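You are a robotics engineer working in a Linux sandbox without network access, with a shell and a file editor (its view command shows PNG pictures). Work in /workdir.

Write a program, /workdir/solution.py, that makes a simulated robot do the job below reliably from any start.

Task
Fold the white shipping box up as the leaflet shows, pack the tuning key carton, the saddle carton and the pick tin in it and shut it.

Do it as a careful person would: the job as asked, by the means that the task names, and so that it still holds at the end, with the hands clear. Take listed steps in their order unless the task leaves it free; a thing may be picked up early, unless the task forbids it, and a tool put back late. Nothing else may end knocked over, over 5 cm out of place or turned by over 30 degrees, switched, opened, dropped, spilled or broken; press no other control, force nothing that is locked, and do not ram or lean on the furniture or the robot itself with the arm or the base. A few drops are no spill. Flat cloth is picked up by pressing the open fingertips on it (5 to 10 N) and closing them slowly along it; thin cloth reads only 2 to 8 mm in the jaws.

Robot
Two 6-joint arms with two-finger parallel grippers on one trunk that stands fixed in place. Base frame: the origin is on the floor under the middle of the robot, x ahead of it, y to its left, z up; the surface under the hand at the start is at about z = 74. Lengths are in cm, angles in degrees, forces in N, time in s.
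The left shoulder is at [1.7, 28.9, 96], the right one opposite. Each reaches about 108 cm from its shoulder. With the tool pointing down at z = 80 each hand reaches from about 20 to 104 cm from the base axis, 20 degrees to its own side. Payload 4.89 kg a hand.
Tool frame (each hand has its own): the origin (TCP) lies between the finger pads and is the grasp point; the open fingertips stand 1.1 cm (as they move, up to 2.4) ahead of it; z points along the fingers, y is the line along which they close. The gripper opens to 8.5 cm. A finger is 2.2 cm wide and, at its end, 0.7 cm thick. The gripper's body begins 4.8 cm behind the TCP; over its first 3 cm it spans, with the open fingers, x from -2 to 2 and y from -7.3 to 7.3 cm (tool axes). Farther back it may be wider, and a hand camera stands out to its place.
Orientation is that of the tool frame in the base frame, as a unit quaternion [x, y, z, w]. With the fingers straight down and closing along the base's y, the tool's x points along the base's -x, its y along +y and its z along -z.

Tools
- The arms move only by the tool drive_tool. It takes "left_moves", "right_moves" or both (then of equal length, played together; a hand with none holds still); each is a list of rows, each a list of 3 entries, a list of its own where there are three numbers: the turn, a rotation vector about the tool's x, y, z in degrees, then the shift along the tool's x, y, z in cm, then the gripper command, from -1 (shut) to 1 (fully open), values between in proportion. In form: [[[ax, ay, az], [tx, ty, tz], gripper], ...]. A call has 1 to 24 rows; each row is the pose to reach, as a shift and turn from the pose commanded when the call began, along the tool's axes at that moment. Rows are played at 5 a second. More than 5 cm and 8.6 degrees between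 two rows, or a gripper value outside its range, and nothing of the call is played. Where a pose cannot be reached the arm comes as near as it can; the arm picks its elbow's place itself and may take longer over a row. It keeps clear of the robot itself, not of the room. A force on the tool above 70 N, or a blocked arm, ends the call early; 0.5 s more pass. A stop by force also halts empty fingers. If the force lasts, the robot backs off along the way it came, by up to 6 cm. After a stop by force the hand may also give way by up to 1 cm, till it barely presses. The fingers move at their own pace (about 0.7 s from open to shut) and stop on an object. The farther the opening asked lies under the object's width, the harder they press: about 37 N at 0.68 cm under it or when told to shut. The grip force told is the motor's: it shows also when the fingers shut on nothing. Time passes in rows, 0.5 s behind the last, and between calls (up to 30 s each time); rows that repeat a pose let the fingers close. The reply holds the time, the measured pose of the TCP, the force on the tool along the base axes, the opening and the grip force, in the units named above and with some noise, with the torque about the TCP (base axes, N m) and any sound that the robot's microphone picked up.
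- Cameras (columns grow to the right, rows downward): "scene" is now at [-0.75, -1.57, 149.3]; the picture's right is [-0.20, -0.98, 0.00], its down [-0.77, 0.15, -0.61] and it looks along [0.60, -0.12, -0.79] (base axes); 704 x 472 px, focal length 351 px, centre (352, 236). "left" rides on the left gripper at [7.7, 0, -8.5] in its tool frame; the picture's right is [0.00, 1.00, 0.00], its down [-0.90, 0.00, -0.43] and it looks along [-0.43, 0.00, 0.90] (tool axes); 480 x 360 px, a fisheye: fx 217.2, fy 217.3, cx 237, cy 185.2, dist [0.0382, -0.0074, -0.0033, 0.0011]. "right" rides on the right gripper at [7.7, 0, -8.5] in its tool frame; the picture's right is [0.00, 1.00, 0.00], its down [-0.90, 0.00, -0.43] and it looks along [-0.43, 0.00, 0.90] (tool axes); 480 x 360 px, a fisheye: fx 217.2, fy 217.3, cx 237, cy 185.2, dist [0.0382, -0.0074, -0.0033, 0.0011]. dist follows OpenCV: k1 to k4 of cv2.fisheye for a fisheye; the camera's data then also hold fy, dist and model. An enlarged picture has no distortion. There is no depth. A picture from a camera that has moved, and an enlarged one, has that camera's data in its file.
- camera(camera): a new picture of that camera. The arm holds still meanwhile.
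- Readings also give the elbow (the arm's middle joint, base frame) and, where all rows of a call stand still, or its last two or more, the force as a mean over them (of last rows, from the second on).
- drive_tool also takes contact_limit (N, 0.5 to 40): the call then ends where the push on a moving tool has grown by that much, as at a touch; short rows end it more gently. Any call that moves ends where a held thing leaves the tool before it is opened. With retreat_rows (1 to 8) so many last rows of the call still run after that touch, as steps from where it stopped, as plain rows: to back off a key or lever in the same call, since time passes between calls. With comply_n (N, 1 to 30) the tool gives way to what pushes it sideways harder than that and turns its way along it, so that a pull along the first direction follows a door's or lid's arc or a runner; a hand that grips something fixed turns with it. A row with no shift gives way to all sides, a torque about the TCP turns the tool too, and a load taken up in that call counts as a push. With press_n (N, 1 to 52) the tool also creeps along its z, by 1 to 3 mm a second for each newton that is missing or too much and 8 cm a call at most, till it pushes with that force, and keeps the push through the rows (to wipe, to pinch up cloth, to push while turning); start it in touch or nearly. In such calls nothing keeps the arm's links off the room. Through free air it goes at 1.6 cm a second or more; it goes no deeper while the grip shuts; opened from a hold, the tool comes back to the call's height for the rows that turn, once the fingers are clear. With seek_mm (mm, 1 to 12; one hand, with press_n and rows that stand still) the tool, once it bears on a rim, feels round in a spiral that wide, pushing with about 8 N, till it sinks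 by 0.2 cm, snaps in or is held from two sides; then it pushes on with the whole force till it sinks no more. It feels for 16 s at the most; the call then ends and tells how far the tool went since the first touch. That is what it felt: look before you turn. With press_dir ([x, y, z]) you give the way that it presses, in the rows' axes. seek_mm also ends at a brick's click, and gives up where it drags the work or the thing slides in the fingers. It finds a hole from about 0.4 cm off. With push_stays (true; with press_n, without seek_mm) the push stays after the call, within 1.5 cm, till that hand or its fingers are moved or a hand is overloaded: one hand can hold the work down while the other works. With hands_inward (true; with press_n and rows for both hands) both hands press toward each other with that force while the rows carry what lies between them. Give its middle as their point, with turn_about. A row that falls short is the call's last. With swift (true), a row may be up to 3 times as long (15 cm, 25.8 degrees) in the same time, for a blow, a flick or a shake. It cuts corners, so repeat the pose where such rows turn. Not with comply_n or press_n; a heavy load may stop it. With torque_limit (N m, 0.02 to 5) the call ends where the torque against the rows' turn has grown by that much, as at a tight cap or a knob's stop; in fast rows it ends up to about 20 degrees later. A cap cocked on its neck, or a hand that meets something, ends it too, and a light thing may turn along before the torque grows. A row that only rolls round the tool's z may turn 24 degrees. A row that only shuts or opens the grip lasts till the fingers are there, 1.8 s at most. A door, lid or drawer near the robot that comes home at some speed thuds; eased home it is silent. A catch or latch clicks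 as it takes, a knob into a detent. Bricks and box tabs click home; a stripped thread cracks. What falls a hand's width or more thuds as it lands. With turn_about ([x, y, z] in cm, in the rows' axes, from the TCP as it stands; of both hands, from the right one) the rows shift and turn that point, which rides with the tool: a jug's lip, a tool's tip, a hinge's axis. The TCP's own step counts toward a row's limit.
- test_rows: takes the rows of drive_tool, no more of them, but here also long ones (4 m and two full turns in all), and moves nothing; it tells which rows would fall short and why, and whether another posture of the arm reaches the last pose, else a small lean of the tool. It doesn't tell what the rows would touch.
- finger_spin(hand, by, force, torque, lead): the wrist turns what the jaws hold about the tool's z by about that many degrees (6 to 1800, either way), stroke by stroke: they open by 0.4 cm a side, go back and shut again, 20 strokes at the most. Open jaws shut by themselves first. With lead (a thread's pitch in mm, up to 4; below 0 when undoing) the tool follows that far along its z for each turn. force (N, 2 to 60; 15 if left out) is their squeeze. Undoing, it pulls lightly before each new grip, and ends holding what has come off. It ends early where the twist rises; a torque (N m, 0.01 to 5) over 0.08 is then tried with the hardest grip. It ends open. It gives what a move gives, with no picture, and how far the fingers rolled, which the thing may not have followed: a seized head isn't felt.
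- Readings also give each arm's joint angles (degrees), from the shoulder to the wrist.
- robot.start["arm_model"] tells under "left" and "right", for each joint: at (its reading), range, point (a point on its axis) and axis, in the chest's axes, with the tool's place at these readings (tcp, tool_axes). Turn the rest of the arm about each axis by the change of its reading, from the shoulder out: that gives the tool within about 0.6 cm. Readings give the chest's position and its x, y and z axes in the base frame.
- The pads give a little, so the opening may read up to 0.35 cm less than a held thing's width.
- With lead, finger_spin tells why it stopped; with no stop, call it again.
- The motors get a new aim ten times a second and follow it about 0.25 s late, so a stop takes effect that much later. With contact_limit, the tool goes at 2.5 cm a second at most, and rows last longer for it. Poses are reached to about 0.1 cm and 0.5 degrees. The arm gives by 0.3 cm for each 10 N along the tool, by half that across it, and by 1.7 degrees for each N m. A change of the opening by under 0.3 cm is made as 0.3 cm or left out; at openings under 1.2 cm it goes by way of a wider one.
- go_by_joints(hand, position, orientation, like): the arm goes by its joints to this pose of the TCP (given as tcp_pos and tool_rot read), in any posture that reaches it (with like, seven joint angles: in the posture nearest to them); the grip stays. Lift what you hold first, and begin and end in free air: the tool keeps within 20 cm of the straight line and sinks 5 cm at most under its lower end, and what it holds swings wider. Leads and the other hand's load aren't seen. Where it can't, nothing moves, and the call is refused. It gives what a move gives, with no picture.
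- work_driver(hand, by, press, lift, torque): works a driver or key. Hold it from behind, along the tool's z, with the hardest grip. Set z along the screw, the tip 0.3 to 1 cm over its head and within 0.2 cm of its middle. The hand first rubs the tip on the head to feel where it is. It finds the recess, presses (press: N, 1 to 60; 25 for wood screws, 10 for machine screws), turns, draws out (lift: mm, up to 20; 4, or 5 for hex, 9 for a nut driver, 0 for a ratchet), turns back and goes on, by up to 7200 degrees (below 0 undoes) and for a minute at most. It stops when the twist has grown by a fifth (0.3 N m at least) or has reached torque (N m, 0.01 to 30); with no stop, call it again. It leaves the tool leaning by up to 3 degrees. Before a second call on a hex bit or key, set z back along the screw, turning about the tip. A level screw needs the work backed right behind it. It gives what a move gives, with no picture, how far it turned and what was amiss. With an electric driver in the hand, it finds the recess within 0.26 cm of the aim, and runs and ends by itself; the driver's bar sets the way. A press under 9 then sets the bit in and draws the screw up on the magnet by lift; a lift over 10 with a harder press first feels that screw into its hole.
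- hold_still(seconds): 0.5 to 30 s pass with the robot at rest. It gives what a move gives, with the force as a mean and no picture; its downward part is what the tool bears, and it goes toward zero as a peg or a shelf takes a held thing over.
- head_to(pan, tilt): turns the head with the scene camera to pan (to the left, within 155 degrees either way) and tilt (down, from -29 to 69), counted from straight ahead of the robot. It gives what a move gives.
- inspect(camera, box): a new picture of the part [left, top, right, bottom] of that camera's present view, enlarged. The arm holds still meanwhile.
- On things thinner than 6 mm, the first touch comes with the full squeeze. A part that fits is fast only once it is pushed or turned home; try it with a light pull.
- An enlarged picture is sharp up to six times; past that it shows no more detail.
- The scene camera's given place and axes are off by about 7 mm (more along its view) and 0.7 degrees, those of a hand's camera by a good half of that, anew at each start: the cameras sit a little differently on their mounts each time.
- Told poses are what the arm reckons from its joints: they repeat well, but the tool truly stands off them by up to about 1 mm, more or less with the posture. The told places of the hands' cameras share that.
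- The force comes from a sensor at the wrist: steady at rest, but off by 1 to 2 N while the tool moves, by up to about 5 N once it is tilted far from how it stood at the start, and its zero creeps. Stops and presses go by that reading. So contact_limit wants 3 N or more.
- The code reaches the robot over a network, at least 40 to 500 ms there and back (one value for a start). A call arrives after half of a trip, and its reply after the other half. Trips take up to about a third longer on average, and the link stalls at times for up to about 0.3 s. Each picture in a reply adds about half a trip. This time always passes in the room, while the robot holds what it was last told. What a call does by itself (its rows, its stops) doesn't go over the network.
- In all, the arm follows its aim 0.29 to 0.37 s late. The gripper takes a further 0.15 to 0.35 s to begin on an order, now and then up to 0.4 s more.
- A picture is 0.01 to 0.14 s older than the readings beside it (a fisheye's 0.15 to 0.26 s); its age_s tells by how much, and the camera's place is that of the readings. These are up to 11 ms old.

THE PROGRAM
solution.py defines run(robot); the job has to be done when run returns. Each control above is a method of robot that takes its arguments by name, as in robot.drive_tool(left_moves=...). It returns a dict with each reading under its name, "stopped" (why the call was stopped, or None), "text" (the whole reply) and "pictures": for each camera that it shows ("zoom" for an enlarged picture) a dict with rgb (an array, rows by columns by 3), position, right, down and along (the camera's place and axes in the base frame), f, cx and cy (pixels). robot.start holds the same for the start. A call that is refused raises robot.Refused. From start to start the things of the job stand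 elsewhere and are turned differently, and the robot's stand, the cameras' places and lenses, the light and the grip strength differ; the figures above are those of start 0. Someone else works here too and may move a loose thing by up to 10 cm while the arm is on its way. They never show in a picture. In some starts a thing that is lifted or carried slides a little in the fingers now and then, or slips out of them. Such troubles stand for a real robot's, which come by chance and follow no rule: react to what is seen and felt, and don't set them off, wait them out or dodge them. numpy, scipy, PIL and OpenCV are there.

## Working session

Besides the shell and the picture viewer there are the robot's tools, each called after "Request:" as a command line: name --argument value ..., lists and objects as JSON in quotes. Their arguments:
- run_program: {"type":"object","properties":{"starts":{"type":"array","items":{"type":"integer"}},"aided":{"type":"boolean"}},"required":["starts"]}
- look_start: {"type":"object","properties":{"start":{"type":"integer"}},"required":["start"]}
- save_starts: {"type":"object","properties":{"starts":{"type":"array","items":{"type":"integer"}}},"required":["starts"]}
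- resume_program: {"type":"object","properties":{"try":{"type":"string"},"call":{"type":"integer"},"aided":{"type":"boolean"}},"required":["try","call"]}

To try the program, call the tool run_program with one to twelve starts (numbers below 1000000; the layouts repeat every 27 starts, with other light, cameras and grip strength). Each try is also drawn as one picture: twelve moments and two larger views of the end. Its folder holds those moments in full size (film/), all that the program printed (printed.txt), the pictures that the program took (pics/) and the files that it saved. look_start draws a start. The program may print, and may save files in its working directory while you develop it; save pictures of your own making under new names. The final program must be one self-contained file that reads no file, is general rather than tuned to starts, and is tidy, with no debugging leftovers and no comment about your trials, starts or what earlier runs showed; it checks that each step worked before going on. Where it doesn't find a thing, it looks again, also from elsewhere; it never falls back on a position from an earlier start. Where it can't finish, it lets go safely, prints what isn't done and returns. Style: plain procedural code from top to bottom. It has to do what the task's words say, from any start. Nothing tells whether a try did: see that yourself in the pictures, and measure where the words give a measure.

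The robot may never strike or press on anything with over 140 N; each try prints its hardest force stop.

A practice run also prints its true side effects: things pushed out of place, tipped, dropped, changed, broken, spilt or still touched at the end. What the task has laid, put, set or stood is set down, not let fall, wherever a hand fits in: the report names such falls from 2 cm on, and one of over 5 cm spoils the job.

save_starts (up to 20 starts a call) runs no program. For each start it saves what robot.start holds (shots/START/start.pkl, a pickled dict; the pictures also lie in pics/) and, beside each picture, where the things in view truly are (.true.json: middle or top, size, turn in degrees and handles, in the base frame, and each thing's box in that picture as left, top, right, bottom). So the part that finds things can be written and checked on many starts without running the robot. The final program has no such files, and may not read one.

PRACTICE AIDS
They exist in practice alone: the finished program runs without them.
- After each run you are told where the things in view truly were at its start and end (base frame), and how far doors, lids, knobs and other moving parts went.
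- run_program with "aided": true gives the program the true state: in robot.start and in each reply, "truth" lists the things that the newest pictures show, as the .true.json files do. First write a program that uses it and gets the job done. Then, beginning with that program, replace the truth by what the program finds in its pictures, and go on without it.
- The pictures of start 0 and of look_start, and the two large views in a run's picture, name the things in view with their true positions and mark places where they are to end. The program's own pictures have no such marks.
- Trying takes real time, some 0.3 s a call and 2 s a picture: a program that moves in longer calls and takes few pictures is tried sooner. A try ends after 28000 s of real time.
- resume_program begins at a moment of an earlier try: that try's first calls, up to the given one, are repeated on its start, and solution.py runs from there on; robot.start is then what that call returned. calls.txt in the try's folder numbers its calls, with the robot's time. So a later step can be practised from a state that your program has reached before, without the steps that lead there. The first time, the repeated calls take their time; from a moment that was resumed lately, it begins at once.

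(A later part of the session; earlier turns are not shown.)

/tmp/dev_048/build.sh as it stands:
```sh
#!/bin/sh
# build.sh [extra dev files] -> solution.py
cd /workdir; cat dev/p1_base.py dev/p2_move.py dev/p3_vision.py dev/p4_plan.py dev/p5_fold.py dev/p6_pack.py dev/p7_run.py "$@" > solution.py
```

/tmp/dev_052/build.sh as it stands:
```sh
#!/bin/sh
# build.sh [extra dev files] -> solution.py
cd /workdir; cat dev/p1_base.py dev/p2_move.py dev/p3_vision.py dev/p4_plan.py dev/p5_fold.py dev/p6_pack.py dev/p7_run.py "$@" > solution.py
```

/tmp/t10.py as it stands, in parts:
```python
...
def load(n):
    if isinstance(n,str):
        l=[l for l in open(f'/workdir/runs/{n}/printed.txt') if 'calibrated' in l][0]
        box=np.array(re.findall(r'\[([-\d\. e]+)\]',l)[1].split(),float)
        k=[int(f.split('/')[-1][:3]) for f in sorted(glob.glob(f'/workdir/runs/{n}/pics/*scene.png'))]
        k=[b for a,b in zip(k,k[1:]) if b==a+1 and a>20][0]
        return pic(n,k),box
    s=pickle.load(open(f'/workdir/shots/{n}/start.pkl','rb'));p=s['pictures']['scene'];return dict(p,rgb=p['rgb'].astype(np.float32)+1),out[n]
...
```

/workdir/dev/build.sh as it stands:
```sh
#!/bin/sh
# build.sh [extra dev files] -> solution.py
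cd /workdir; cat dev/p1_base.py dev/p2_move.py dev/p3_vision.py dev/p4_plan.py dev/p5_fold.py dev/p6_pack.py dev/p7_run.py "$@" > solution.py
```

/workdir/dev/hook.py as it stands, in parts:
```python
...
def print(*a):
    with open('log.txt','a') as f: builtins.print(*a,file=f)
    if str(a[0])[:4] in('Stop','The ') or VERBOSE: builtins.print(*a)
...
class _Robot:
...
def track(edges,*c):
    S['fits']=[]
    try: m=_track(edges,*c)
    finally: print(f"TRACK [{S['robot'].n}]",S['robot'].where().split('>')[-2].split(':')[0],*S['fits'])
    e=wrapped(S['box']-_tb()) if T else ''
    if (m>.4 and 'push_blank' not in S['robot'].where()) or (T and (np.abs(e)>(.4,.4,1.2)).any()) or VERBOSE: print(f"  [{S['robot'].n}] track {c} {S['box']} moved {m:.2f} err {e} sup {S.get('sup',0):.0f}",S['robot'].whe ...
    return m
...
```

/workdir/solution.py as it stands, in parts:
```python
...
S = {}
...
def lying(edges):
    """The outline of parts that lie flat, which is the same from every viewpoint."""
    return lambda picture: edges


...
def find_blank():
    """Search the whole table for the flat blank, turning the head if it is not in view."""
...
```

```bash
cd /workdir && cat dev/p4_plan.py dev/p7_run.py
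```

```text
# ---------------------------------------------------------------- room on the table

MAP_CORNER, MAP_CELL, MAP_SHAPE = vec(5, -100), 0.5, (220, 320)
RIM = BLANK[::4, 0]
FOOTPRINT = np.concatenate([RIM, place_grid(np.arange(-9, 10.0, 4.5), np.arange(-12, 26.0, 4), [0])])

# Spots on the blank's edge that a finger can push: u, v and the heading of the push.
PUSHES = vec(*[(side * u, v, 90 + side * (heading - 90)) for side in (1, -1) for u, v, heading in (
    (0, -18.7, 90), (4.5, -19, 90), (7.75, -16.8, 180), (10.4, -13.33, 90), (13.28, -9.3, 180),
    (13.45, -3, 180), (13.45, 2, 180), (13.45, 5.8, 180), (13.28, 9.3, 180), (12.2, 21.7, 180),
    (10, 25.73, 249), (6.6, 29.7, 194), (4, 31.72, 270), (0, 31.72, 270))])
BALANCE_V, GYRATION = 5.8, 15.5


def map_cells(points):
    return np.round((points[..., :2] - MAP_CORNER) / MAP_CELL).astype(np.int32)


def map_table(*outlines):
    """Note how far each spot is from anything but bare wood or the box, from large things and from the table's edge."""
    picture = take("scene")
    xy = MAP_CORNER + MAP_CELL * np.moveaxis(np.indices(MAP_SHAPE), 0, -1)
    pixels = project(picture, np.dstack([xy, np.full(MAP_SHAPE, TABLE)]))
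    red, green, blue = (np.log(channel(picture, i, pixels)) for i in range(3))
    colour = np.dstack([(red - blue) / 0.2, (red - green) / 0.12, red / 0.45])
    box = np.zeros(MAP_SHAPE, np.uint8)
    for edges in outlines:
        cv2.fillConvexPoly(box, cv2.convexHull(map_cells(placed(edges[:, 0], S["box"]))[:, ::-1]), 1)
    from_box = distance_transform_edt(1 - box) * MAP_CELL
    ring = colour[(from_box > 2) & (from_box < 8)]
    wood = np.median(ring[ring[:, 0] > np.median(ring[:, 0]) - 0.5], axis=0)
    covered = ((np.abs(colour - wood).max(-1) > 1) & (from_box > 1.6)).astype(np.uint8)
    _, labels = cv2.connectedComponents(cv2.morphologyEx(1 - covered, cv2.MORPH_OPEN, np.ones((7, 7), np.uint8)))
    bare = labels == np.median(labels[box > 0])
    table = np.zeros(MAP_SHAPE, np.uint8)
    cv2.fillConvexPoly(table, cv2.convexHull(np.argwhere(bare & (from_box > 4))[:, ::-1]), 1)
    near_edge = (np.cumsum(table, axis=0) < 8) & table.any(axis=0)
    large = cv2.morphologyEx(table.max(axis=0) * covered, cv2.MORPH_OPEN, np.ones((20, 20), np.uint8))
    S["clear"] = distance_transform_edt(bare | near_edge) * MAP_CELL
    S["from large things"] = distance_transform_edt(1 - large) * MAP_CELL
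    S["on table"] = distance_transform_edt(table) * MAP_CELL
    S["left edge"] = xy[table > 0, 1].max()


def room(kind, points):
    cells = np.clip(map_cells(points), 0, np.subtract(MAP_SHAPE, 1))
    return S[kind][cells[..., 0], cells[..., 1]]


def work_margin(places):
    """How much room and reach is to spare for folding with the box at these places."""
    fingers = vec((16.5, 1.5, 0), (16.5, -1.5, 0), (-16.5, 0, 0), (-20, 2, 0), (-20, -2, 0),
                  (2, -22, 0), (-2, -22, 0), (2, -25, 0), (-2, -25, 0), (2, 30, 0), (-2, 30, 0))
    x, y, yaw = np.moveaxis(places, -1, 0)
    return np.min([room("clear", placed(np.concatenate([FOOTPRINT, fingers]), places)).min(-1) - 1,
                   room("on table", placed(fingers, places)).min(-1) - 2,
                   spare_reach("left", placed(vec(-11, -13, 0), places)),
                   x - np.interp(y, [-27, -10], [54, 46]), 63 - x, y + 28, -y,
                   (16 - np.abs(wrapped(yaw - 166))) / 2], axis=0)


def best_work_place():
    places = place_grid(np.arange(46, 63.0), np.arange(-27, 0.0), np.arange(152, 181.0, 2))
    return places[np.argmax(np.minimum(work_margin(places), 3) - 0.03 * apart(places, S["box"]))]


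def pushed(places, push):
    """Where the blank comes to lie when a spot on its edge is pushed on by 1 cm, and where that spot is then."""
    u, v, heading = np.moveaxis(push, -1, 0)
    spin = (u * sin(heading) - (v - BALANCE_V) * cos(heading)) / GYRATION ** 2
    step = 1 / np.hypot(cos(heading) - spin * (v - BALANCE_V), sin(heading) + spin * u)
    x, y, yaw = np.moveaxis(places, -1, 0)
    turn = np.degrees(step * spin)
    origin = x + 1j * y + step * (np.exp(1j * np.radians(heading)) + spin * BALANCE_V) \
        * np.exp(1j * np.radians(yaw + turn / 2))
    spot = origin + (u + 1j * v) * np.exp(1j * np.radians(yaw + turn))
    return np.stack([origin.real, origin.imag, yaw + turn], -1), np.stack([spot.real, spot.imag], -1)


def plan_push(goal):
    """The first of the pushes that best bring the blank to goal: its spot and its length."""
    starts, costs, firsts = S["box"][None], np.zeros(1), None
    best_total, best = np.inf, None
    for _ in range(6):
        places, cost, ends = starts[:, None], costs[:, None] + 1.0, []
        for length in range(1, 25):
            places, finger = pushed(places, PUSHES)
            span = np.min([np.linalg.norm(finger - SHOULDER[hand], axis=-1) for hand in HANDS], axis=0)
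            unsafe = (span < 34) | (span > 86) | (room("on table", finger) < 3) | (room("clear", finger) < 4)
            crowding = np.maximum(2.5 - room("clear", placed(RIM, places)).min(-1), 0)
            overhang = np.maximum(10 - room("on table", placed(BALANCE_V * V, places)), 0)
            cost = cost + 0.02 + 0.4 * crowding ** 2 + overhang + 100 * unsafe
            first = np.column_stack([PUSHES, [length] * len(PUSHES)]) if firsts is None else firsts[:, None]
            ends.append(np.dstack([places, cost, np.broadcast_to(first, (*cost.shape, 4))]))
        ends = np.reshape(ends, (-1, 8))
        total = ends[:, 3] + 1.5 * apart(ends[:, :3], goal)
        ends, lowest = ends[np.argsort(total)[:5000]], total.min()
        if lowest < best_total:
            best_total, best = lowest, ends[0, 4:]
        _, distinct = np.unique(np.round(ends[:, :3] / (3, 3, 8)), axis=0, return_index=True)
        ends = ends[np.sort(distinct)[:80]]
        starts, costs, firsts = ends[:, :3], ends[:, 3], ends[:, 4:]
    return best[:3], int(best[3])


def pad_by_edge(hand, edge, outward, camera):
    """Set one pad on the table beside a flat card edge.

    Gives a function for poses with that pad so far outward from the edge and
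    up from the table, or None if the pad came down on something else.
    """
    rotation = lean(outward, 5, camera)
    finger, table = np.sign(rotation[:, 1] @ outward), 0

    def beside(out, up):
        return at(edge + out * outward + (table + up) * UP, rotation, 5, finger)

    go(hand, beside(0.7, 8))
    go(hand, beside(0.7, 3), step=2)
    if go(hand, beside(0.7, 0.45), step=1, contact_limit=6):
        go(hand, beside(0.7, -0.5), step=0.12, contact_limit=3)
    height = tip_now(hand, finger)[2] - 0.02
    if height > 0.25:
        go(hand, beside(0.7, 8), step=2)
        return None
    table = height
    return beside


def push_blank(push, length):
    """Push a spot on the blank's edge with the pad of the hand that reaches it best."""
    places, spots = [S["box"]], []
    for _ in range(length):
        place, spot = pushed(places[-1], push)
        places.append(place)
        spots.append(spot)
    hand, other = sorted(HANDS, key=lambda name: np.abs(np.linalg.norm(np.subtract(spots, SHOULDER[name]), axis=1)
                                                        - 55).max())
    if np.linalg.norm(S[other][0] - PARKED[other]) > 2:
        park(other)
    edge, outward = vec(*push[:2], 0), -vec(cos(push[2]), sin(push[2]), 0)
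    camera = np.cross(outward, UP) * (1 if sin(push[2] + places[length // 2][2]) > 0 else -1)
    go(hand, at(edge - 3 * outward + 16 * UP, lean(outward, 0, camera), 5))
    if track(lying(BLANK), hand, "scene") > 1.5:
        return
    beside = pad_by_edge(hand, edge, outward, camera)
    if beside:
        poses = [beside(0.7, 0.08)]
        for _ in range(length):
            S["box"] = pushed(S["box"], push)[0]
            poses.append(beside(-0.1, 0.08))
        go(hand, *poses, step=0.6)
        go(hand, beside(0.7, 0.3), beside(0.7, 3), step=1)
    rise(hand, 12)
    go(hand, (in_reach(hand, placed(vec(0, BALANCE_V, 24), S["box"]), 12), pointing_down(0), 8.5))
    track(lying(BLANK), hand, "scene")


def move_blank():
    """Push the blank over the table until both hands have room and reach to fold it."""
    for _ in range(16):
        goal = best_work_place()
        if work_margin(S["box"]) > min(1, work_margin(goal) - 0.8):
            break
        push_blank(*plan_push(goal))
    if work_margin(S["box"]) < -1.5:
        raise Trouble("there is no room to fold the box")


# ---------------------------------------------------------------- the job

def survey():
    move({hand: [shifted(hand, UP * max(0, 100 - S[hand][0][2])), (vec(*PARKED[hand]), pointing_down(0), 8.5)]
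          for hand in HANDS})
    calibrate_cameras()
    map_table(np.concatenate([FRONT, FLOOR]), SIDES, WINGS, FLAP)


def fold_tray():
    fold_sides()
    fold_ears()
    persist("folding the front wall", fold_front)
    persist("pressing the tabs home", click_tabs)


def pack_items():
    park("right")
    for name in ITEMS:
        pack(name)


def shut_box():
    if not shut_lid():
        raise Trouble("the lid does not stay down")


def let_go():
    """Set down an item that is still held, open both hands and lift them clear."""
    for hand in HANDS:
        try:
            resync(hand)
            if hand == "left" and item_held() and reading(hand, "width") > 3:
                go(hand, shifted(hand, UP * (TABLE - S[hand][0][2])), step=0.5, contact_limit=4)
            width = min(float(reading(hand, "width")) + 1.5, 8.5)
            go(hand, *[shifted(hand, 0, width)] * 3)
            rise(hand, 24)
        except (Trouble, S["robot"].Refused) as trouble:
            print(f"The {hand} hand could not be lifted clear: {trouble}.")


def run(robot):
    S.clear()
    S.update(robot=robot, reply=robot.start)
    for hand in HANDS:
        S[hand] = (*measured(hand), float(reading(hand, "width")))
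    steps = [("find the box", survey), ("fold the tray", fold_tray), ("fold the lid", fold_lid),
             ("pack the items", pack_items), ("shut the box", shut_box)]
    try:
        while steps:
            steps[0][1]()
            steps.pop(0)
        print("The box is folded, packed and shut.")
    except (Trouble, robot.Refused) as trouble:
        print(f"Stopped: {trouble}. Not done: {', '.join(name for name, _ in steps)}.")
    let_go()
```

```bash
cd /workdir && cat dev/p5_fold.py
```

```text
# ---------------------------------------------------------------- folding the tray

def persist(what, step, *arguments):
    """Repeat a step until its own check passes."""
    for _ in range(3):
        if step(*arguments):
            return
    raise Trouble(f"{what} did not work")


def hold_floor(hand, u, v, rotation, width, force):
    """Press the floor of the box down with the fingertips, and leave the hand pressing."""
    z = CARD + tip_reach(rotation, -UP)
    for _ in range(3):
        go(hand, at((u, v, z + 2), rotation, width), step=2)
        go(hand, at((u, v, z + 0.25), rotation, width), step=2)
        press(hand, force, push_stays=True)
        if track(lying(ENDS), "left", "right") < 1.5 and abs(tip_now(hand)[2] - z) < 0.5:
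            return
        lift_off(hand, 9)
        go(hand, at((u, v, 9), rotation, width))
    raise Trouble("the fingertips do not come down on the floor of the box")


def meet_edge(hand, edge, outward, camera, force):
    """Press one pad against a flat card edge. Gives a function for poses from where it met the edge, or None."""
    beside = pad_by_edge(hand, edge, outward, camera)
    if beside is None:
        return None
    go(hand, beside(0.1, 0))
    press(hand, force, -outward, rows=7)
    met = (in_box(measured(hand)[0]) - in_box(beside(0, 0)[0])) @ outward
    return lambda out, up: beside(met + out, up)


def push_point(hinge, outward, length, rotation, angle, overlap):
    """Where shut fingertips stand to hold a panel, hinged on the table, at an angle from beneath."""
    finger = rotation[:, 2]
    slope = np.degrees(np.arctan2(-finger[2], -finger @ outward))
    along, across = outward * cos(angle) + UP * sin(angle), UP * cos(angle) - outward * sin(angle)
    if angle < slope:
        back = UP * cos(slope) - outward * sin(slope)
        point = hinge + length * along - CARD / 2 * across + overlap * finger - back * tip_reach(rotation, back)
    else:
        point = hinge + (length - overlap) * along - across * (CARD / 2 + tip_reach(rotation, across))
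    return vec(*point[:2], max(point[2], tip_reach(rotation, -UP) + 0.08))


def fold_side(sign):
    """Prise a side wall off the table and fold it far over, so that it springs back to upright."""
    outward, hinge = sign * U, vec(sign * 8.15, 0, CARD / 2)
    beside = meet_edge("right", 13.45 * outward, outward, V, 9)
    if beside is None:
        return False
    go("right", *[beside((5.1 - 0.004 * a) * cos(a) - 5.25, (5.1 - 0.004 * a) * sin(a))
                  for a in range(0, 43, 2)])
    go("right", beside(-0.7, 2.8), beside(-0.1, 2), beside(1, 2), step=0.5)

    def pushing(angle):
        rotation = lean(outward, np.interp(angle, [60, 130], [18, 30]), V)
        return at(push_point(hinge, outward, 5.3, rotation, angle, 1.4), rotation)

    rotation = lean(outward, 18, V)
    start = push_point(hinge, outward, 5.3, rotation, 15, 1.6)
    go("right", shifted("right", box_axes() @ (outward + 2 * UP)),
       at(start + 1.5 * outward + 4 * UP, rotation, 2), at(start + 1.5 * outward + UP, rotation), step=2)
    track(lying(ENDS), "left")
    go("right", at(start + 0.8 * outward, rotation),
       *[pushing(a) for a in np.linspace(15, 160, 20)], *[pushing(160)] * 3)
    wait(8)
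    spring = reading("right", "contact_force")
    go("right", *[pushing(a) for a in np.linspace(160, 70, 8)], step=2)
    rise("right", 16)
    track(lying(ENDS), "left", "right")
    return force_change("right", spring) > 1.2


def hold_blank(rotation):
    """Hold the blank down where there is room to fold it."""
    move_blank()
    move({"left": [at((-2, -3, 13), rotation)], "right": [at((12, 16, 14), lean(V, 0, V), 5)]})
    approach("left", (-2, 0, 9), rotation, 0, lying(BLANK))
    hold_floor("left", -2, 0, rotation, 0, 35)
    if work_margin(S["box"]) > -2:
        return True
    lift_off("left", 15)
    return False


def fold_sides():
    holding = lean(-V, 37, V)
    persist("holding the flat box down", hold_blank, holding)
    for sign in (1, -1):
        if sign < 0:
            hold_floor("left", 2, 0, holding, 0, 35)
        go("right", at((13 * sign, 12, 14), lean(V, 0, V), 5))
        persist("folding a side wall", fold_side, sign)
        go("right", at((14 * sign, 16, 14), lean(V, 0, V), 5))
        go("right", at((-12, 16, 14), lean(V, 0, V), 5))
        lift_off("left", 3)


def fold_ear(hand, u_sign, v_sign):
    """Sweep an ear round its upright crease, well past square."""
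    straight, inward = v_sign * V, -u_sign * U
    hinge, rotation = vec(u_sign * 8.15, v_sign * 7.3, 0.8), lean(v_sign * V, 15, U)

    def pushing(angle, up=0):
        along = straight * cos(angle) + inward * sin(angle)
        across = inward * cos(angle) - straight * sin(angle)
        return at(hinge + 4.2 * along - across * (CARD / 2 + tip_reach(rotation, across)) + up * UP, rotation)

    go(hand, pushing(-50, 7))
    go(hand, pushing(-50), step=2)
    go(hand, *[pushing(a) for a in np.linspace(-35, 145, 21)], *[pushing(145)] * 3)
    wait(3)
    spring = reading(hand, "contact_force")
    go(hand, *[pushing(a) for a in np.linspace(145, 40, 8)], pushing(40, 7), step=2)
    wait(0.5)
    return force_change(hand, spring) > 0.3


def fold_ears():
    go("right", at((-12, 14, 12), lean(V, 15, U)))
    hold_floor("left", 0, -4, lean(-V, 37, V), 1.5, 25)
    for u_sign in (-1, 1):
        persist("folding a back ear", fold_ear, "right", u_sign, 1)
    go("right", at((0, 24, 20), lean(V, 0, U)))
    lift_off("left", 9)
    go("left", at((0, -24, 20), lean(-V, 0, U), 1.5))
    go("left", at((-10, -14, 12), lean(-V, 15, U)))
    approach("right", (0, 3, 10), lean(V, 30, V), 1.5, lying(ENDS), "left")
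    hold_floor("right", 0, 3, lean(V, 30, V), 1.5, 25)
    for u_sign in (-1, 1):
        persist("folding a front ear", fold_ear, "left", u_sign, -1)
        track(lying(ENDS), "left")


def fold_front():
    """Raise the front wall, roll the inner wall over the ears and pinch its tabs into the slots."""
    go("left", at((0, -17, 14), lean(-V, 5, U), 5))
    track(lying(ENDS), "left")
    beside = meet_edge("left", -18.75 * V, -V, U, 5)
    if beside is None:
        return False

    def lifting(angle, slack=0):
        return beside((5.5 + slack) * cos(angle) - 5.55, (5.5 + slack) * sin(angle))

    go("left", *[lifting(a) for a in np.linspace(0, 50, 18)], *[lifting(50)] * 5)
    go("left", lifting(40, 0.1), lifting(30, 0.4), lifting(25, 1.5), step=0.5)
    go("left", shifted("left", box_axes() @ (5 * UP - V)), step=2)
    track(walls_and_lid, "left", "scene")

    def inner_pad(out, up, tilt, width):
        rotation = lean(-V, tilt, U)
        return at((0, -7.65 - out, up), rotation, width, np.sign(rotation[:, 1] @ V))

    def rolling(angle):
        radius = np.interp(angle, [0, 90, 150], [3.6, 3.5, 4.4])
        tilt = np.interp(angle, [0, 60, 90, 150], [30, 25, 22, 0])
        along, across = vec(-sin(angle), cos(angle)), vec(-cos(angle), -sin(angle))
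        finger, back = vec(sin(tilt), cos(tilt)), vec(-cos(tilt), sin(tilt))
        corner = max((0 * back, 0.3 * back, 0.72 * back + 0.6 * finger), key=lambda point: point @ across)
        out, up = (vec(-0.66 * sin(angle / 2), 5.47 + 0.66 * cos(angle / 2))
                   + radius * along - CARD / 2 * across - corner)
        return inner_pad(out, up, tilt, 4.6 if angle < 85 else (0.25 - out) / cos(tilt))

    go("left", inner_pad(13, 6, 35, 0), inner_pad(13, 0.4, 35, 0), step=2)
    go("left", inner_pad(11, 0.4, 35, 0), inner_pad(10, 0.9, 35, 0),
       *[inner_pad(9.3 * cos(a), 9.3 * sin(a), 35, 0) for a in range(15, 50, 5)], step=0.5)
    go("left", *[inner_pad(9.2 * cos(a), 9.2 * sin(a), 33, np.interp(a, [50, 85], [0, 4.6]))
                 for a in range(50, 91, 5)], *[rolling(a) for a in range(30, 61, 6)])
    go("left", *[rolling(a) for a in np.linspace(60, 155, 23)])
    go("left", *[inner_pad(0.2 - width, 1.3, 0, width) for width in (2.4, 2, 1.6, 1.2, 0.8, 0.8, 0.8)])
    go("left", *[inner_pad(-0.33, 1.3, 0, 0)] * 4)
    for lift in (0.6, 0.8, 1.0):
        if reading("left", "width") > 1.2:
            go("left", *[inner_pad(-0.33, 1.3 + share * lift, 0, 0) for share in (0.33, 0.67, 1, 1, 0.5, 0, 0)])
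    thickness = reading("left", "width")
    go("left", *[inner_pad(-1.6, 1.5, 0, 2.6)] * 3, inner_pad(-1.6, 8, 0, 2.6), step=2)
    if thickness > 1.2:
        raise Trouble("the tabs do not go into their slots")
    return thickness > 0.7


def click_tabs():
    """Press the top of the front wall down until it is square and its tabs are home."""
    rotation = lean(-V, 0, U)
    go("left", *[at((0, -7.3, 7.5), rotation)] * 3)
    go("left", at((0, -7.3, 6), rotation), step=0.5)
    press("left", 8, rows=5)
    press("left", 23, rows=6)
    height = tip_now("left")[2]
    lift_off("left", 4)
    return 5.3 < height < 5.8


def walls_and_lid(picture):
    return np.concatenate([tray(picture, front=False), LID])


def tray_and_lid(picture):
    return np.concatenate([tray(picture), LID])


# ---------------------------------------------------------------- folding the lid

def rising(angle):
    """The direction toward the lid, raised by an angle about the creases that run along u."""
    return vec(0, cos(angle), sin(angle))


def lid_hinge(wall):
    return vec(0, 7.65, CARD / 2) + 5.3 * rising(wall)


def flap_hinge(wall, lid):
    return lid_hinge(wall) + 14.3 * rising(wall + lid)


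def on_flap(wall, lid, slope, width, out=0.0):
    """The pose that pinches the flap, which points at slope from the table."""
    return at(flap_hinge(wall, lid) + (1.4 + out) * rising(slope), lean(V, 90 - slope, U), width)


def card_pinched(hand):
    return 0.15 < reading(hand, "width") < 0.6


def grip_front_wall():
    rotation = lean(-V, 0, U)
    approach("left", (0, -7.32, 10), rotation, 3, tray_and_lid, "right")
    go("left", at((0, -7.32, 2.5), rotation, 3), step=1, contact_limit=5)
    go("left", *[at((0, -7.32, 2.5), rotation, 0.6)] * 4)
    if 0.8 < reading("left", "width") < 1.3:
        return True
    go("left", *[shifted("left", 0, 3)] * 3, shifted("left", 8 * UP, 3), step=2)
    return False


def slide_tray(place):
    """Slide the tray, held by its front wall, to a place on the table."""
    position, rotation, width = S["left"]
    point, rotation = in_box(position), box_axes().T @ rotation
    S["box"] = vec(*place)
    go("left", (placed(point, place), box_axes() @ rotation, width), step=1, turn=3)


def raise_lid():
    """Prise the flap up, pinch it and swing the lid and the back wall up by it."""
    approach("right", (0, 28, 12), lean(V, 5, U), 5, tray_and_lid, "left")
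    beside = meet_edge("right", 31.75 * V, V, U, 8)
    if beside is None:
        return False

    def lifting(angle, slack=0):
        radius = 4.35 - 0.015 * min(angle, 20) + slack
        return beside(radius * cos(angle) - 4.45, radius * sin(angle))

    def scooping(angle):
        return beside(4.45 * cos(angle) + 0.15 * sin(angle) - 4.3, 0.12 + 4.45 * (sin(angle) - sin(15)))

    go("right", *[lifting(a) for a in np.linspace(0, 40, 18)], *[lifting(40)] * 5)
    go("right", lifting(32, 0.3), lifting(25, 0.7), lifting(20, 1.8), step=0.5)
    go("right", beside(1.1, 0.12), beside(0.3, 0.12), *[scooping(a) for a in np.linspace(15, 88, 18)], step=0.5)
    go("right", beside(-4, 1.6), *[on_flap(0, 0, 90, 0)] * 5, step=0.5)
    if not card_pinched("right"):
        go("right", *[on_flap(0, 0, 90, 5)] * 3, on_flap(0, 0, 90, 5, 8), step=2)
        return False
    go("right", *[on_flap(a, min(a, 10), np.interp(a, [0, 90], [90, 82]), 0) for a in np.linspace(0, 90, 20)])
    wait(5)
    go("right", *[on_flap(a, 5, np.interp(a, [50, 90], [52, 82]), 0) for a in np.linspace(90, 50, 10)],
       *[on_flap(50, 5, 52, 0)] * 8)
    held = card_pinched("right")
    go("right", *[on_flap(50, 5, 52, 6)] * 3, on_flap(50, 5, 52, 6, 6), step=2)
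    S["wall"] = 43.0
    if not held:
        raise Trouble("the flap slipped while the lid was raised")
    return True


def lid_work_place():
    """A place for the tray, with a clear way to it, where the right hand reaches both wings."""
    places = place_grid(np.arange(53, 57.0), np.arange(-24, -9.0), [185])
    corners = outline([(0, -9), (9, -9), (9, 9)], spacing=1.5)[:, 0]
    way = np.linspace(S["box"], places, 8)[1:]
    clear = room("clear", placed(corners, way)).min(axis=(0, 2))
    return places[np.argmax(np.minimum(clear, 3) - 0.1 * np.linalg.norm(places[:, :2] - (54, -17), axis=1))]


def fold_wing(sign):
    """Pinch a wing of the raised lid and roll it far over, so that it springs back to square."""
    along, normal = rising(S["wall"]), rising(S["wall"] + 90)
    hinge = lid_hinge(S["wall"]) + sign * 7.7 * U + 10.7 * along

    def holding(angle, width, out=0):
        wing = sign * cos(angle) * U + sin(angle) * normal
        z = -cos(40) * along - sin(40) * wing
        x = sign * (cos(40) * wing - sin(40) * along)
        return at(hinge + 3.2 * wing - out * z, np.column_stack([x, np.cross(z, x), z]), width)

    go("right", holding(0, 6, 7))
    go("right", holding(0, 6), step=2)
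    go("right", *[holding(0, 0)] * 5)
    if not card_pinched("right"):
        go("right", *[holding(0, 6)] * 3, holding(0, 6, 7), step=2)
        return False
    go("right", *[holding(a, 0) for a in np.linspace(0, 153, 23)])
    wait(8)
    held = card_pinched("right")
    go("right", *[holding(a, 0) for a in np.linspace(153, 92, 10)])
    go("right", *[holding(92, 2)] * 3, holding(92, 2, 7), step=2)
    if not held:
        raise Trouble("a wing slipped while it was folded")
    return True


def fold_flap():
    """Fold the flap only just past square: the spring left in it keeps the box shut."""
    rest = S["wall"]

    def holding(angle, width, out=0):
        wall = np.interp(angle, [60, 100], [rest, 32])
        return on_flap(wall, 0, wall + angle, width, 1 + out)

    go("right", holding(0, 6, 6))
    go("right", holding(0, 6), step=2)
    go("right", *[holding(0, 0)] * 5)
    if not card_pinched("right"):
        go("right", *[holding(0, 6)] * 3, holding(0, 6, 6), step=2)
        return False
    go("right", *[holding(a, 0) for a in np.linspace(0, 100, 16)])
    wait(5)
    held = card_pinched("right")
    go("right", *[holding(a, 0) for a in np.linspace(100, 60, 8)], *[holding(60, 0)] * 10)
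    go("right", *[holding(60, 2)] * 3, holding(60, 2, 5), step=2)
    if not held:
        raise Trouble("the flap slipped while it was folded")
    return True


def fold_lid():
    lift_off("right", 9)
    go("right", at((0, 22, 14), lean(V, 5, U), 5))
    persist("gripping the front wall", grip_front_wall)
    slide_tray((*placed(-4 * V, S["box"])[:2], S["box"][2]))
    persist("raising the lid", raise_lid)
    x, y, _ = lid_work_place()
    for sign, yaw in ((1, 192), (-1, 178)):
        slide_tray((x, y, yaw))
        track(tray, "left", "scene")
        persist("folding a wing", fold_wing, sign)
        S["wall"] = 40.0
    persist("folding the flap", fold_flap)
    go("left", *[shifted("left", 0, 3)] * 3, shifted("left", 10 * UP, 3), step=2)
```

```bash
cd /workdir && cat dev/p6_pack.py
```

```text
# ---------------------------------------------------------------- packing

# size: along the pads, between the pads, height. colour: hue, its tolerance and
# the least saturation. slot: (u, v, turn) in the box, chosen so that the
# fingers clear the walls and the items before, and the wings and flap go in.
ITEMS = {
    "pick tin": dict(size=(5.2, 5.2, 1.9), round=True, colour=(125, 55, 0.14), slot=(-4.2, -0.6, -21)),
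    "tuning key carton": dict(size=(8, 4.5, 2.4), round=False, colour=(0, 15, 0.3), slot=(2.8, -1.1, 0)),
    "saddle carton": dict(size=(4, 6, 2), round=False, colour=(220, 35, 0.1), slot=(0.7, 3.8, 90)),
}
COMPASS = np.array([cos(np.arange(0, 360, 10)), sin(np.arange(0, 360, 10))])
GRIP_HEIGHT = 0.7


def item_points(item):
    """Points round the top and the bottom of an item, from the middle of its bottom."""
    ring = COMPASS.T if item["round"] else np.array([(x, y) for x in (-1, -0.5, 0, 0.5, 1) for y in (-1, 0, 1)])
    return np.array([(x / 2, y / 2, z) for x, y in ring for z in (0, 1)]) * item["size"]


def coloured(rgb, item):
    wanted, tolerance, least = item["colour"]
    hue, saturation, value = cv2.split(cv2.cvtColor(rgb, cv2.COLOR_RGB2HSV))
    return (np.abs(wrapped(hue - wanted)) < tolerance) & ((saturation - least) * value > 4)


def fit_item(picture, item, points_at, guesses, pull=0):
    """Fit points_at(parameters) to each patch of the item's colour: [(miss in cm, parameters)], best first.

    pull draws the parameters toward zero.
    """
    mask = coloured(cv2.GaussianBlur(picture["rgb"], (0, 0), 0.6), item).astype(np.uint8)
    contours, _ = cv2.findContours(cv2.morphologyEx(mask, cv2.MORPH_CLOSE, np.ones((3, 3), np.uint8)),
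                                   cv2.RETR_EXTERNAL, cv2.CHAIN_APPROX_SIMPLE)
    fits = []
    for contour in contours:
        if cv2.contourArea(cv2.convexHull(contour)) < 40:
            continue
        extent = (contour[:, 0] @ COMPASS).max(0) + 0.4

        def misses(values):
            return np.r_[(project(picture, points_at(values)) @ COMPASS).max(0) - extent, pull * values]

        for guess in guesses:
            result = least_squares(misses, guess, max_nfev=25)
            distance = np.linalg.norm(points_at(result.x).mean(0) - picture["position"])
            fits.append((np.sqrt(np.mean(result.fun ** 2)) * distance / picture["f"], result.x))
    return sorted(fits, key=lambda fit: fit[0])


def see_item(item, camera):
    """The place of an item, or None if the camera does not show it, and whether it looks like lying flat."""
    wait(0.5)
    picture, points = take(camera), item_points(item)
    middle = picture["position"] + picture["along"] * (TABLE - picture["position"][2]) / picture["along"][2]
    guesses = [vec(*middle[:2], yaw) for yaw in ((0,) if item["round"] else (0, 60, 120))]
    for miss, place in fit_item(picture, item, lambda place: placed(points, place), guesses):
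        if miss < 1.6 and 22 < place[0] < 112 and -42 < place[1] < S["left edge"] + 1:
            return place, miss < 0.4
    return None, False


def look_down(item, spot):
    rise("left", 20)
    go("left", (vec(min(spot[0] + 4, 80), spot[1], TABLE + 24), pointing_down(0), 8.5))
    return see_item(item, "left")


def find_item(name, likely):
    """Look for an item with the left hand: where it is likely to be, then over several parts of the table."""
    for spot in ([] if likely is None else [likely]) + [(45, 5), (72, 12), (68, -15), (40, -15), (76, 22)]:
        place, flat = look_down(ITEMS[name], spot)
        if place is not None and np.linalg.norm(place[:2] - spot[:2]) > 4:
            place, flat = look_down(ITEMS[name], place)
        if place is not None:
            return place, flat
    raise Trouble(f"the {name} is not to be seen")


def hard_to_take(places):
    """Whether the upright left hand cannot reach these places or would brush the leaflet there."""
    return (spare_reach("left", places) < 2) | (room("from large things", places) < 10)


def free_spot(place):
    """A place near this one where there is room round an item and it is easy to take."""
    spots = place_grid(np.arange(40, 85.0), np.arange(-20, 25.0), [place[2]])
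    free = np.minimum(room("clear", spots), np.linalg.norm(spots[:, :2] - S["box"][:2], axis=1) - 13)
    return spots[np.argmax(np.minimum(free, 6) - 0.08 * np.linalg.norm(spots - place, axis=1)
                           - 10 * hard_to_take(spots + (3, -1, 0)))]


def gripping(item, place, height, width, tilt):
    """The left hand's pose at an item, the fingertips this high. A tilted hand leans toward its shoulder."""
    if tilt:
        yaw = -30 if item["round"] else np.clip(wrapped(place[2] + 35, 180) - 35, -65, -15)
    else:
        yaw = 0 if item["round"] else wrapped(place[2] - 10, 180) + 10
    rotation = pointing_down(yaw) @ turn_about(V, -tilt)
    return vec(*place[:2], TABLE + height) - rotation[:, 2] * tip_length(item["size"][1]), rotation, width


def item_held():
    """Whether something keeps the left jaws from closing to the opening asked."""
    return reading("left", "width") > S["left"][2] + 0.15


def grip_item(item, place, tilt=0, spare=2.2, height=GRIP_HEIGHT):
    """Grip an item gently, after two closer looks at it. Gives where it lies, or None."""
    width = item["size"][1]
    wide = min(width + spare, 8.5)
    for above, limit in ((11, 6), (6.5, 1.5)):
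        go("left", gripping(item, place, above, wide, tilt))
        seen, _ = see_item(item, "left")
        if seen is None or np.linalg.norm(seen[:2] - place[:2]) > limit:
            return None
        place = vec(*seen[:2], place[2] + wrapped(seen[2] - place[2], 180))
    go("left", gripping(item, place, 6.5, wide, tilt))
    if go("left", gripping(item, place, height, wide, tilt), step=1, contact_limit=4):
        go("left", *[gripping(item, place, height, width - 0.35, tilt)] * 4)
        if item_held():
            return place
    go("left", *[shifted("left", 0, wide)] * 3, shifted("left", 8 * UP, wide), step=2)
    return None


def carry(*poses, **options):
    return go("left", *poses, carrying=True, **options) and item_held()


def carry_to(pose):
    """Carry an item straight back before going sideways, so that it does not cut the leaflet's corner."""
    position = S["left"][0]
    return carry((vec(pose[0][0], position[1], pose[0][2]), *pose[1:]), pose, step=3)


def set_down(item, pose_at):
    """Lower the item by pose_at(height) until it touches and let it go. Gives whether it was held till then."""
    if carry(pose_at(0.5), step=0.5, contact_limit=4):
        carry(pose_at(-1.2), step=0.12, contact_limit=3)
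    held, loose = item_held(), item["size"][1] + 0.7
    go("left", *[shifted("left", 0, loose)] * 4, shifted("left", 9 * UP, loose), step=1.5)
    return held


def fetch(item, place):
    """Take an item with the hand leaning back and set it down on a free spot. Gives where it should now be."""
    along, across, height = item["size"]
    if abs(wrapped(place[2] + 35, 180)) > 45 + 2 * (along - across):
        item, place = dict(item, size=(across, along, height)), place + (0, 0, 90)
    tilt = np.clip(10 - 2 * spare_reach("left", place), 25, 35)
    gripped = grip_item(item, place, tilt)
    if gripped is None:
        return place
    spot = free_spot(gripped)

    def over(point, height):
        return gripping(item, point, GRIP_HEIGHT + height, S["left"][2], tilt)

    if carry(over(gripped, 3.5), step=2) and carry_to(over(spot, 3.5)):
        set_down(item, lambda height: over(spot, height))
    return spot


def drag(place, goal):
    """Press the shut fingertips on an item and draw it toward a goal; this also lays a tumbled item flat."""
    def over(height):
        return vec(*place[:2], TABLE + height + tip_length(0)), pointing_down(0), 0

    shift = vec(*(goal[:2] - place[:2]), 0)
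    shift *= min(1, 6 / (np.linalg.norm(shift) + 1e-6))
    go("left", over(9.5))
    if not go("left", over(1), step=1, contact_limit=3):
        go("left", shifted("left", shift), step=0.3, press_n=4)
    lift_off("left", 8)


def seat_in_hand(item, values):
    """The middle of the item's bottom and its axes in the tool frame, given how it has slid and tipped."""
    axes = turn_about(V, values[2]) @ np.diag([1.0, -1, -1])
    middle = vec(values[0], 0, values[1] + tip_length(item["size"][1]) + GRIP_HEIGHT - item["size"][2] / 2)
    return middle - axes[:, 2] * item["size"][2] / 2, axes


def see_in_hand(item):
    """How far the item has slid along the tool's x and z and tipped about its y, or None."""
    def points_at(values):
        bottom, axes = seat_in_hand(item, values)
        return position + (bottom + item_points(item) @ axes.T) @ rotation.T

    wait(0.5)
    position, rotation = measured("left")
    fits = fit_item(take("left"), item, points_at, [np.zeros(3)], pull=vec(0, 0, 1))
    if fits and fits[0][0] < 0.3 and np.all(np.abs(fits[0][1]) < (3.5, 2.5, 60)):
        return fits[0][1]
    return None


def over_slot(item, slid, height):
    """The left hand's pose that holds the item level, this high over its place on the box floor."""
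    u, v, turn = item["slot"]
    bottom, axes = seat_in_hand(item, slid)
    rotation = box_axes() @ turn_about(UP, turn) @ axes.T
    return placed(vec(u, v, CARD + height), S["box"]) - rotation @ bottom, rotation, S["left"][2]


def put_in_box(item):
    """Take the gripped item to its place, watching how it sits in the fingers. Gives False if it slipped out."""
    def slid_by(last):
        now = see_in_hand(item)
        return last if now is None else now - (0 if gripped is None else gripped)

    gripped = see_in_hand(item)
    if not carry(shifted("left", 7 * UP), step=2):
        return False
    slid = slid_by(np.zeros(3))
    if not carry_to(over_slot(item, slid, 6.5)):
        return False
    track(tray, "left", "scene")
    slid = slid_by(slid)
    if carry(over_slot(item, slid, 6.5)) and carry(over_slot(item, slid, 2.8), step=1, contact_limit=4):
        slid = slid_by(slid)
    return item_held() and set_down(item, lambda height: over_slot(item, slid, height))


def spots_in_box(points, place):
    """The u and v of points of a thing that lies at this place."""
    return np.array([in_box(point)[:2] for point in placed(points, place)])


def close_to_tray(item, place):
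    """Whether the open fingers would come down on the tray's wall if they took the item here."""
    fingers = vec((0, 1, 0), (0, -1, 0)) * (item["size"][1] / 2 + 4)
    spots = spots_in_box(fingers, place * (1, 1, not item["round"]))
    return np.abs(spots).max(axis=1).min() < 9.3


def pack(name):
    """Bring an item to its place in the box, looking at it anew after each move."""
    item = ITEMS[name]
    park("left")
    map_table(FLOOR)
    likely, dragged_from, failed_grips, laid_down = see_item(item, "scene")[0], np.zeros(3), 0, False
    for attempt in range(12):
        place, flat = find_item(name, likely)
        if np.linalg.norm(place[:2] - S["box"][:2]) < 14:
            track(tray, "left", "scene")
        corners, slot = spots_in_box(item_points(item), place), placed(vec(*item["slot"][:2], 0), S["box"])
        inside = np.abs(corners.mean(axis=0)).max() < 7.5
        clear_of_walls = np.all(np.abs(corners - (0, 0.4)) < (7.5, 6.8))
        in_place = flat and np.linalg.norm(place[:2] - slot[:2]) < 1
        stuck = np.linalg.norm(place[:2] - dragged_from[:2]) < 0.7
        likely, dragged_from = place, np.zeros(3)
        if clear_of_walls and (in_place and laid_down or attempt > 8):
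            return
        if inside and (in_place or stuck):
            if grip_item(item, place, spare=1.4, height=GRIP_HEIGHT + CARD if in_place else 2.9) is not None:
                likely, laid_down = slot, put_in_box(item)
        elif inside:
            drag(place, slot)
            dragged_from = place
        elif hard_to_take(place):
            likely = fetch(item, place)
        elif not flat or failed_grips == 2 or close_to_tray(item, place):
            drag(place, free_spot(place))
            failed_grips = 0
        elif grip_item(item, place) is None:
            failed_grips += 1
        else:
            likely, laid_down = slot, put_in_box(item)
    raise Trouble(f"the {name} does not come to lie in the box")


# ---------------------------------------------------------------- shutting

def straddling(lid, back=0.0):
    """The open hand with one finger behind the back wall and the other on the lid, or this far back from there."""
    rear, width = vec(0, 8, 3.9), 8.4
    for tilt in np.arange(60, 0, -0.1):
        front = rear + width * rising(180 - tilt)
        if min((front + out * rising(180 - tilt) + up * rising(90 - tilt) - lid_hinge(90)) @ rising(lid)
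               for out, up in ((0, 0), (0.3, 0), (0.72, 0.6))) < CARD / 2:
            break
    return at((rear + front) / 2 + back * V, lean(V, tilt, U), width)


def bring_lid_over():
    """Swing the lid most of the way down with the right hand, while the left keeps the tray from sliding."""
    rotation = lean(-V, 40, U)
    approach("left", (0, -7.05, 10), rotation, 0, tray, "scene")
    go("left", at((0, -7.05, 6.2), rotation), step=2)
    press("left", 12, push_stays=True)
    pushing = lean(V, 45, U)
    swing = [push_point(vec(0, 7.65, CARD / 2), V, 19.6, pushing, a, 2) for a in np.linspace(24, 88, 18)]
    go("right", at(swing[0] + (0, 6, 16), pushing), at(swing[0] + (0, 5, 3), pushing))
    go("right", *[at(point, pushing) for point in swing])
    go("right", straddling(45, 4), straddling(45), step=0.7)
    resync("left")
    go("left", shifted("left", 2 * UP), at((0, -11.5, 8), rotation), step=1)
    resync("left")
    rotation = lean(-V, 50, U)
    go("left", at((0, -11.5, 3.5), rotation), at((0, -8, 3.5), rotation), step=0.7)
    wings_in = go("right", *[straddling(a) for a in np.linspace(45, 66, 12)], contact_limit=12)
    go("left", at((0, -12, 4.5), rotation), at((0, -12, 9), rotation), step=1)
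    return wings_in


def tuck_flap():
    """Guide the flap behind the front wall as the lid comes down, further inward each time it catches."""
    rotation = lean(-V, 50, U)

    def guiding(flap):
        across = rising(246 + flap)
        return at(flap_hinge(88, 68) + 3.3 * rising(156 + flap)
                  - across * (CARD / 2 + tip_reach(rotation, across)), rotation)

    for inward in (0, 0.25, 0.5):
        track(tray, "left", "scene")
        go("right", straddling(66), step=0.3)
        go("left", *[guiding(a) for a in np.linspace(30, 104, 16)])
        lids = np.linspace(66, 78, 12)
        tips = [(0, np.interp(a, [66, 73, 78], [-5.95, -6.2, -6.5]) + inward, np.interp(a, [66, 72], [8.1, 6.6]))
                for a in lids]
        tucked = move({"right": [straddling(a) for a in lids], "left": [at(tip, rotation) for tip in tips]},
                      contact_limit=8)
        if not tucked:
            go("right", straddling(66), step=0.3)
        go("left", at((0, -12, 9), rotation), step=1)
        if tucked:
            return True
    return False


def shut_lid():
    """Shut the lid, hold it down while its crease settles and let it go."""
    if bring_lid_over() and tuck_flap():
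        go("right", *[straddling(a) for a in np.linspace(78, 89, 12)], contact_limit=15)
        wait(10)
    back = box_axes() @ V
    go("right", shifted("right", back + UP), shifted("right", 12 * back + 14 * UP), step=1)
    return is_shut()


def is_shut():
    """Whether the lid stays down: it hides all items and, seen aslant, does not stand out past the far wall."""
    go("left", at((0, -12, 16), lean(V, 0, U), 8.5))
    park("right")
    go("left", at((6, 0, 14), lean(V, 0, U), 8.5))
    wait(5)
    track(tray, "left", "scene")
    picture = take("left")
    far = outline([(8.1, -7), (8.1, -2)], z=5.45)
    far = far[len(far) // 2:]
    top = project(picture, placed(place_grid(np.arange(-6, 6.1, 0.5), np.arange(-6, 6.1, 0.5), [CARD]), S["box"]))
    colours = np.dstack([channel(picture, i, top) for i in range(3)])
    showing = sum(coloured(colours, item).mean() for item in ITEMS.values())
    return showing < 0.03 and edge_score(picture, placed(far, S["box"]), 0.7) > 0.5 * len(far)
```

```bash
cd /workdir && dev/build.sh dev/hook.py && mkdir -p /tmp/smoke && cd /tmp/smoke && cat > s.py <<'E'
import sys,pickle,numpy as np
sys.path.insert(0,'/workdir')
import solution as s
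st=pickle.load(open('/workdir/shots/17/start.pkl','rb'))
class R:
    start=st
    class Refused(Exception): pass
    def head_to(self,**k): return dict(st,stopped=None)
    def camera(self,camera): return dict(st,stopped=None)
    def hold_still(self,**k): return dict(st,stopped=None)
r=s._Robot(R());s.S.update(robot=r,reply=st,fix={c:np.zeros(6) for c in s.CAMERAS})
s.find_blank();print(s.S['box'])
print(s.track(s.lying(s.BLANK),'scene'))
E
python3 s.py; cat log.txt; nproc
```

```text
[ 53.36  -9.74 192.16]
2
Traceback (most recent call last):
  File "/tmp/smoke/s.py", line 13, in <module>
    print(s.track(s.lying(s.BLANK),'scene'))
          ~~~~~~~^^^^^^^^^^^^^^^^^^^^^^^^^^
  File "/workdir/solution.py", line 1465, in track
    finally: print(f"TRACK [{S['robot'].n}]",S['robot'].where().split('>')[-2].split(':')[0],*S['fits'])
                                             ~~~~~~~~~~~~~~~~~~~~~~~~~~~~~^^^^
IndexError: list index out of range
cat: log.txt: No such file or directory
```

```bash
cd /workdir && sed -i "s/S\['robot'\].where().split('>')\[-2\].split(':')\[0\]/('>>'+S['robot'].where()).split('>')[-2].split(':')[0]/" dev/hook.py && dev/build.sh dev/hook.py && cd /tmp/smoke && python3 s.py; cat log.txt
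```

```text
[ 53.36  -9.74 192.16]
0.01759513209771521
TRACK [4]  0.0/114/38 0.0/114/38
```

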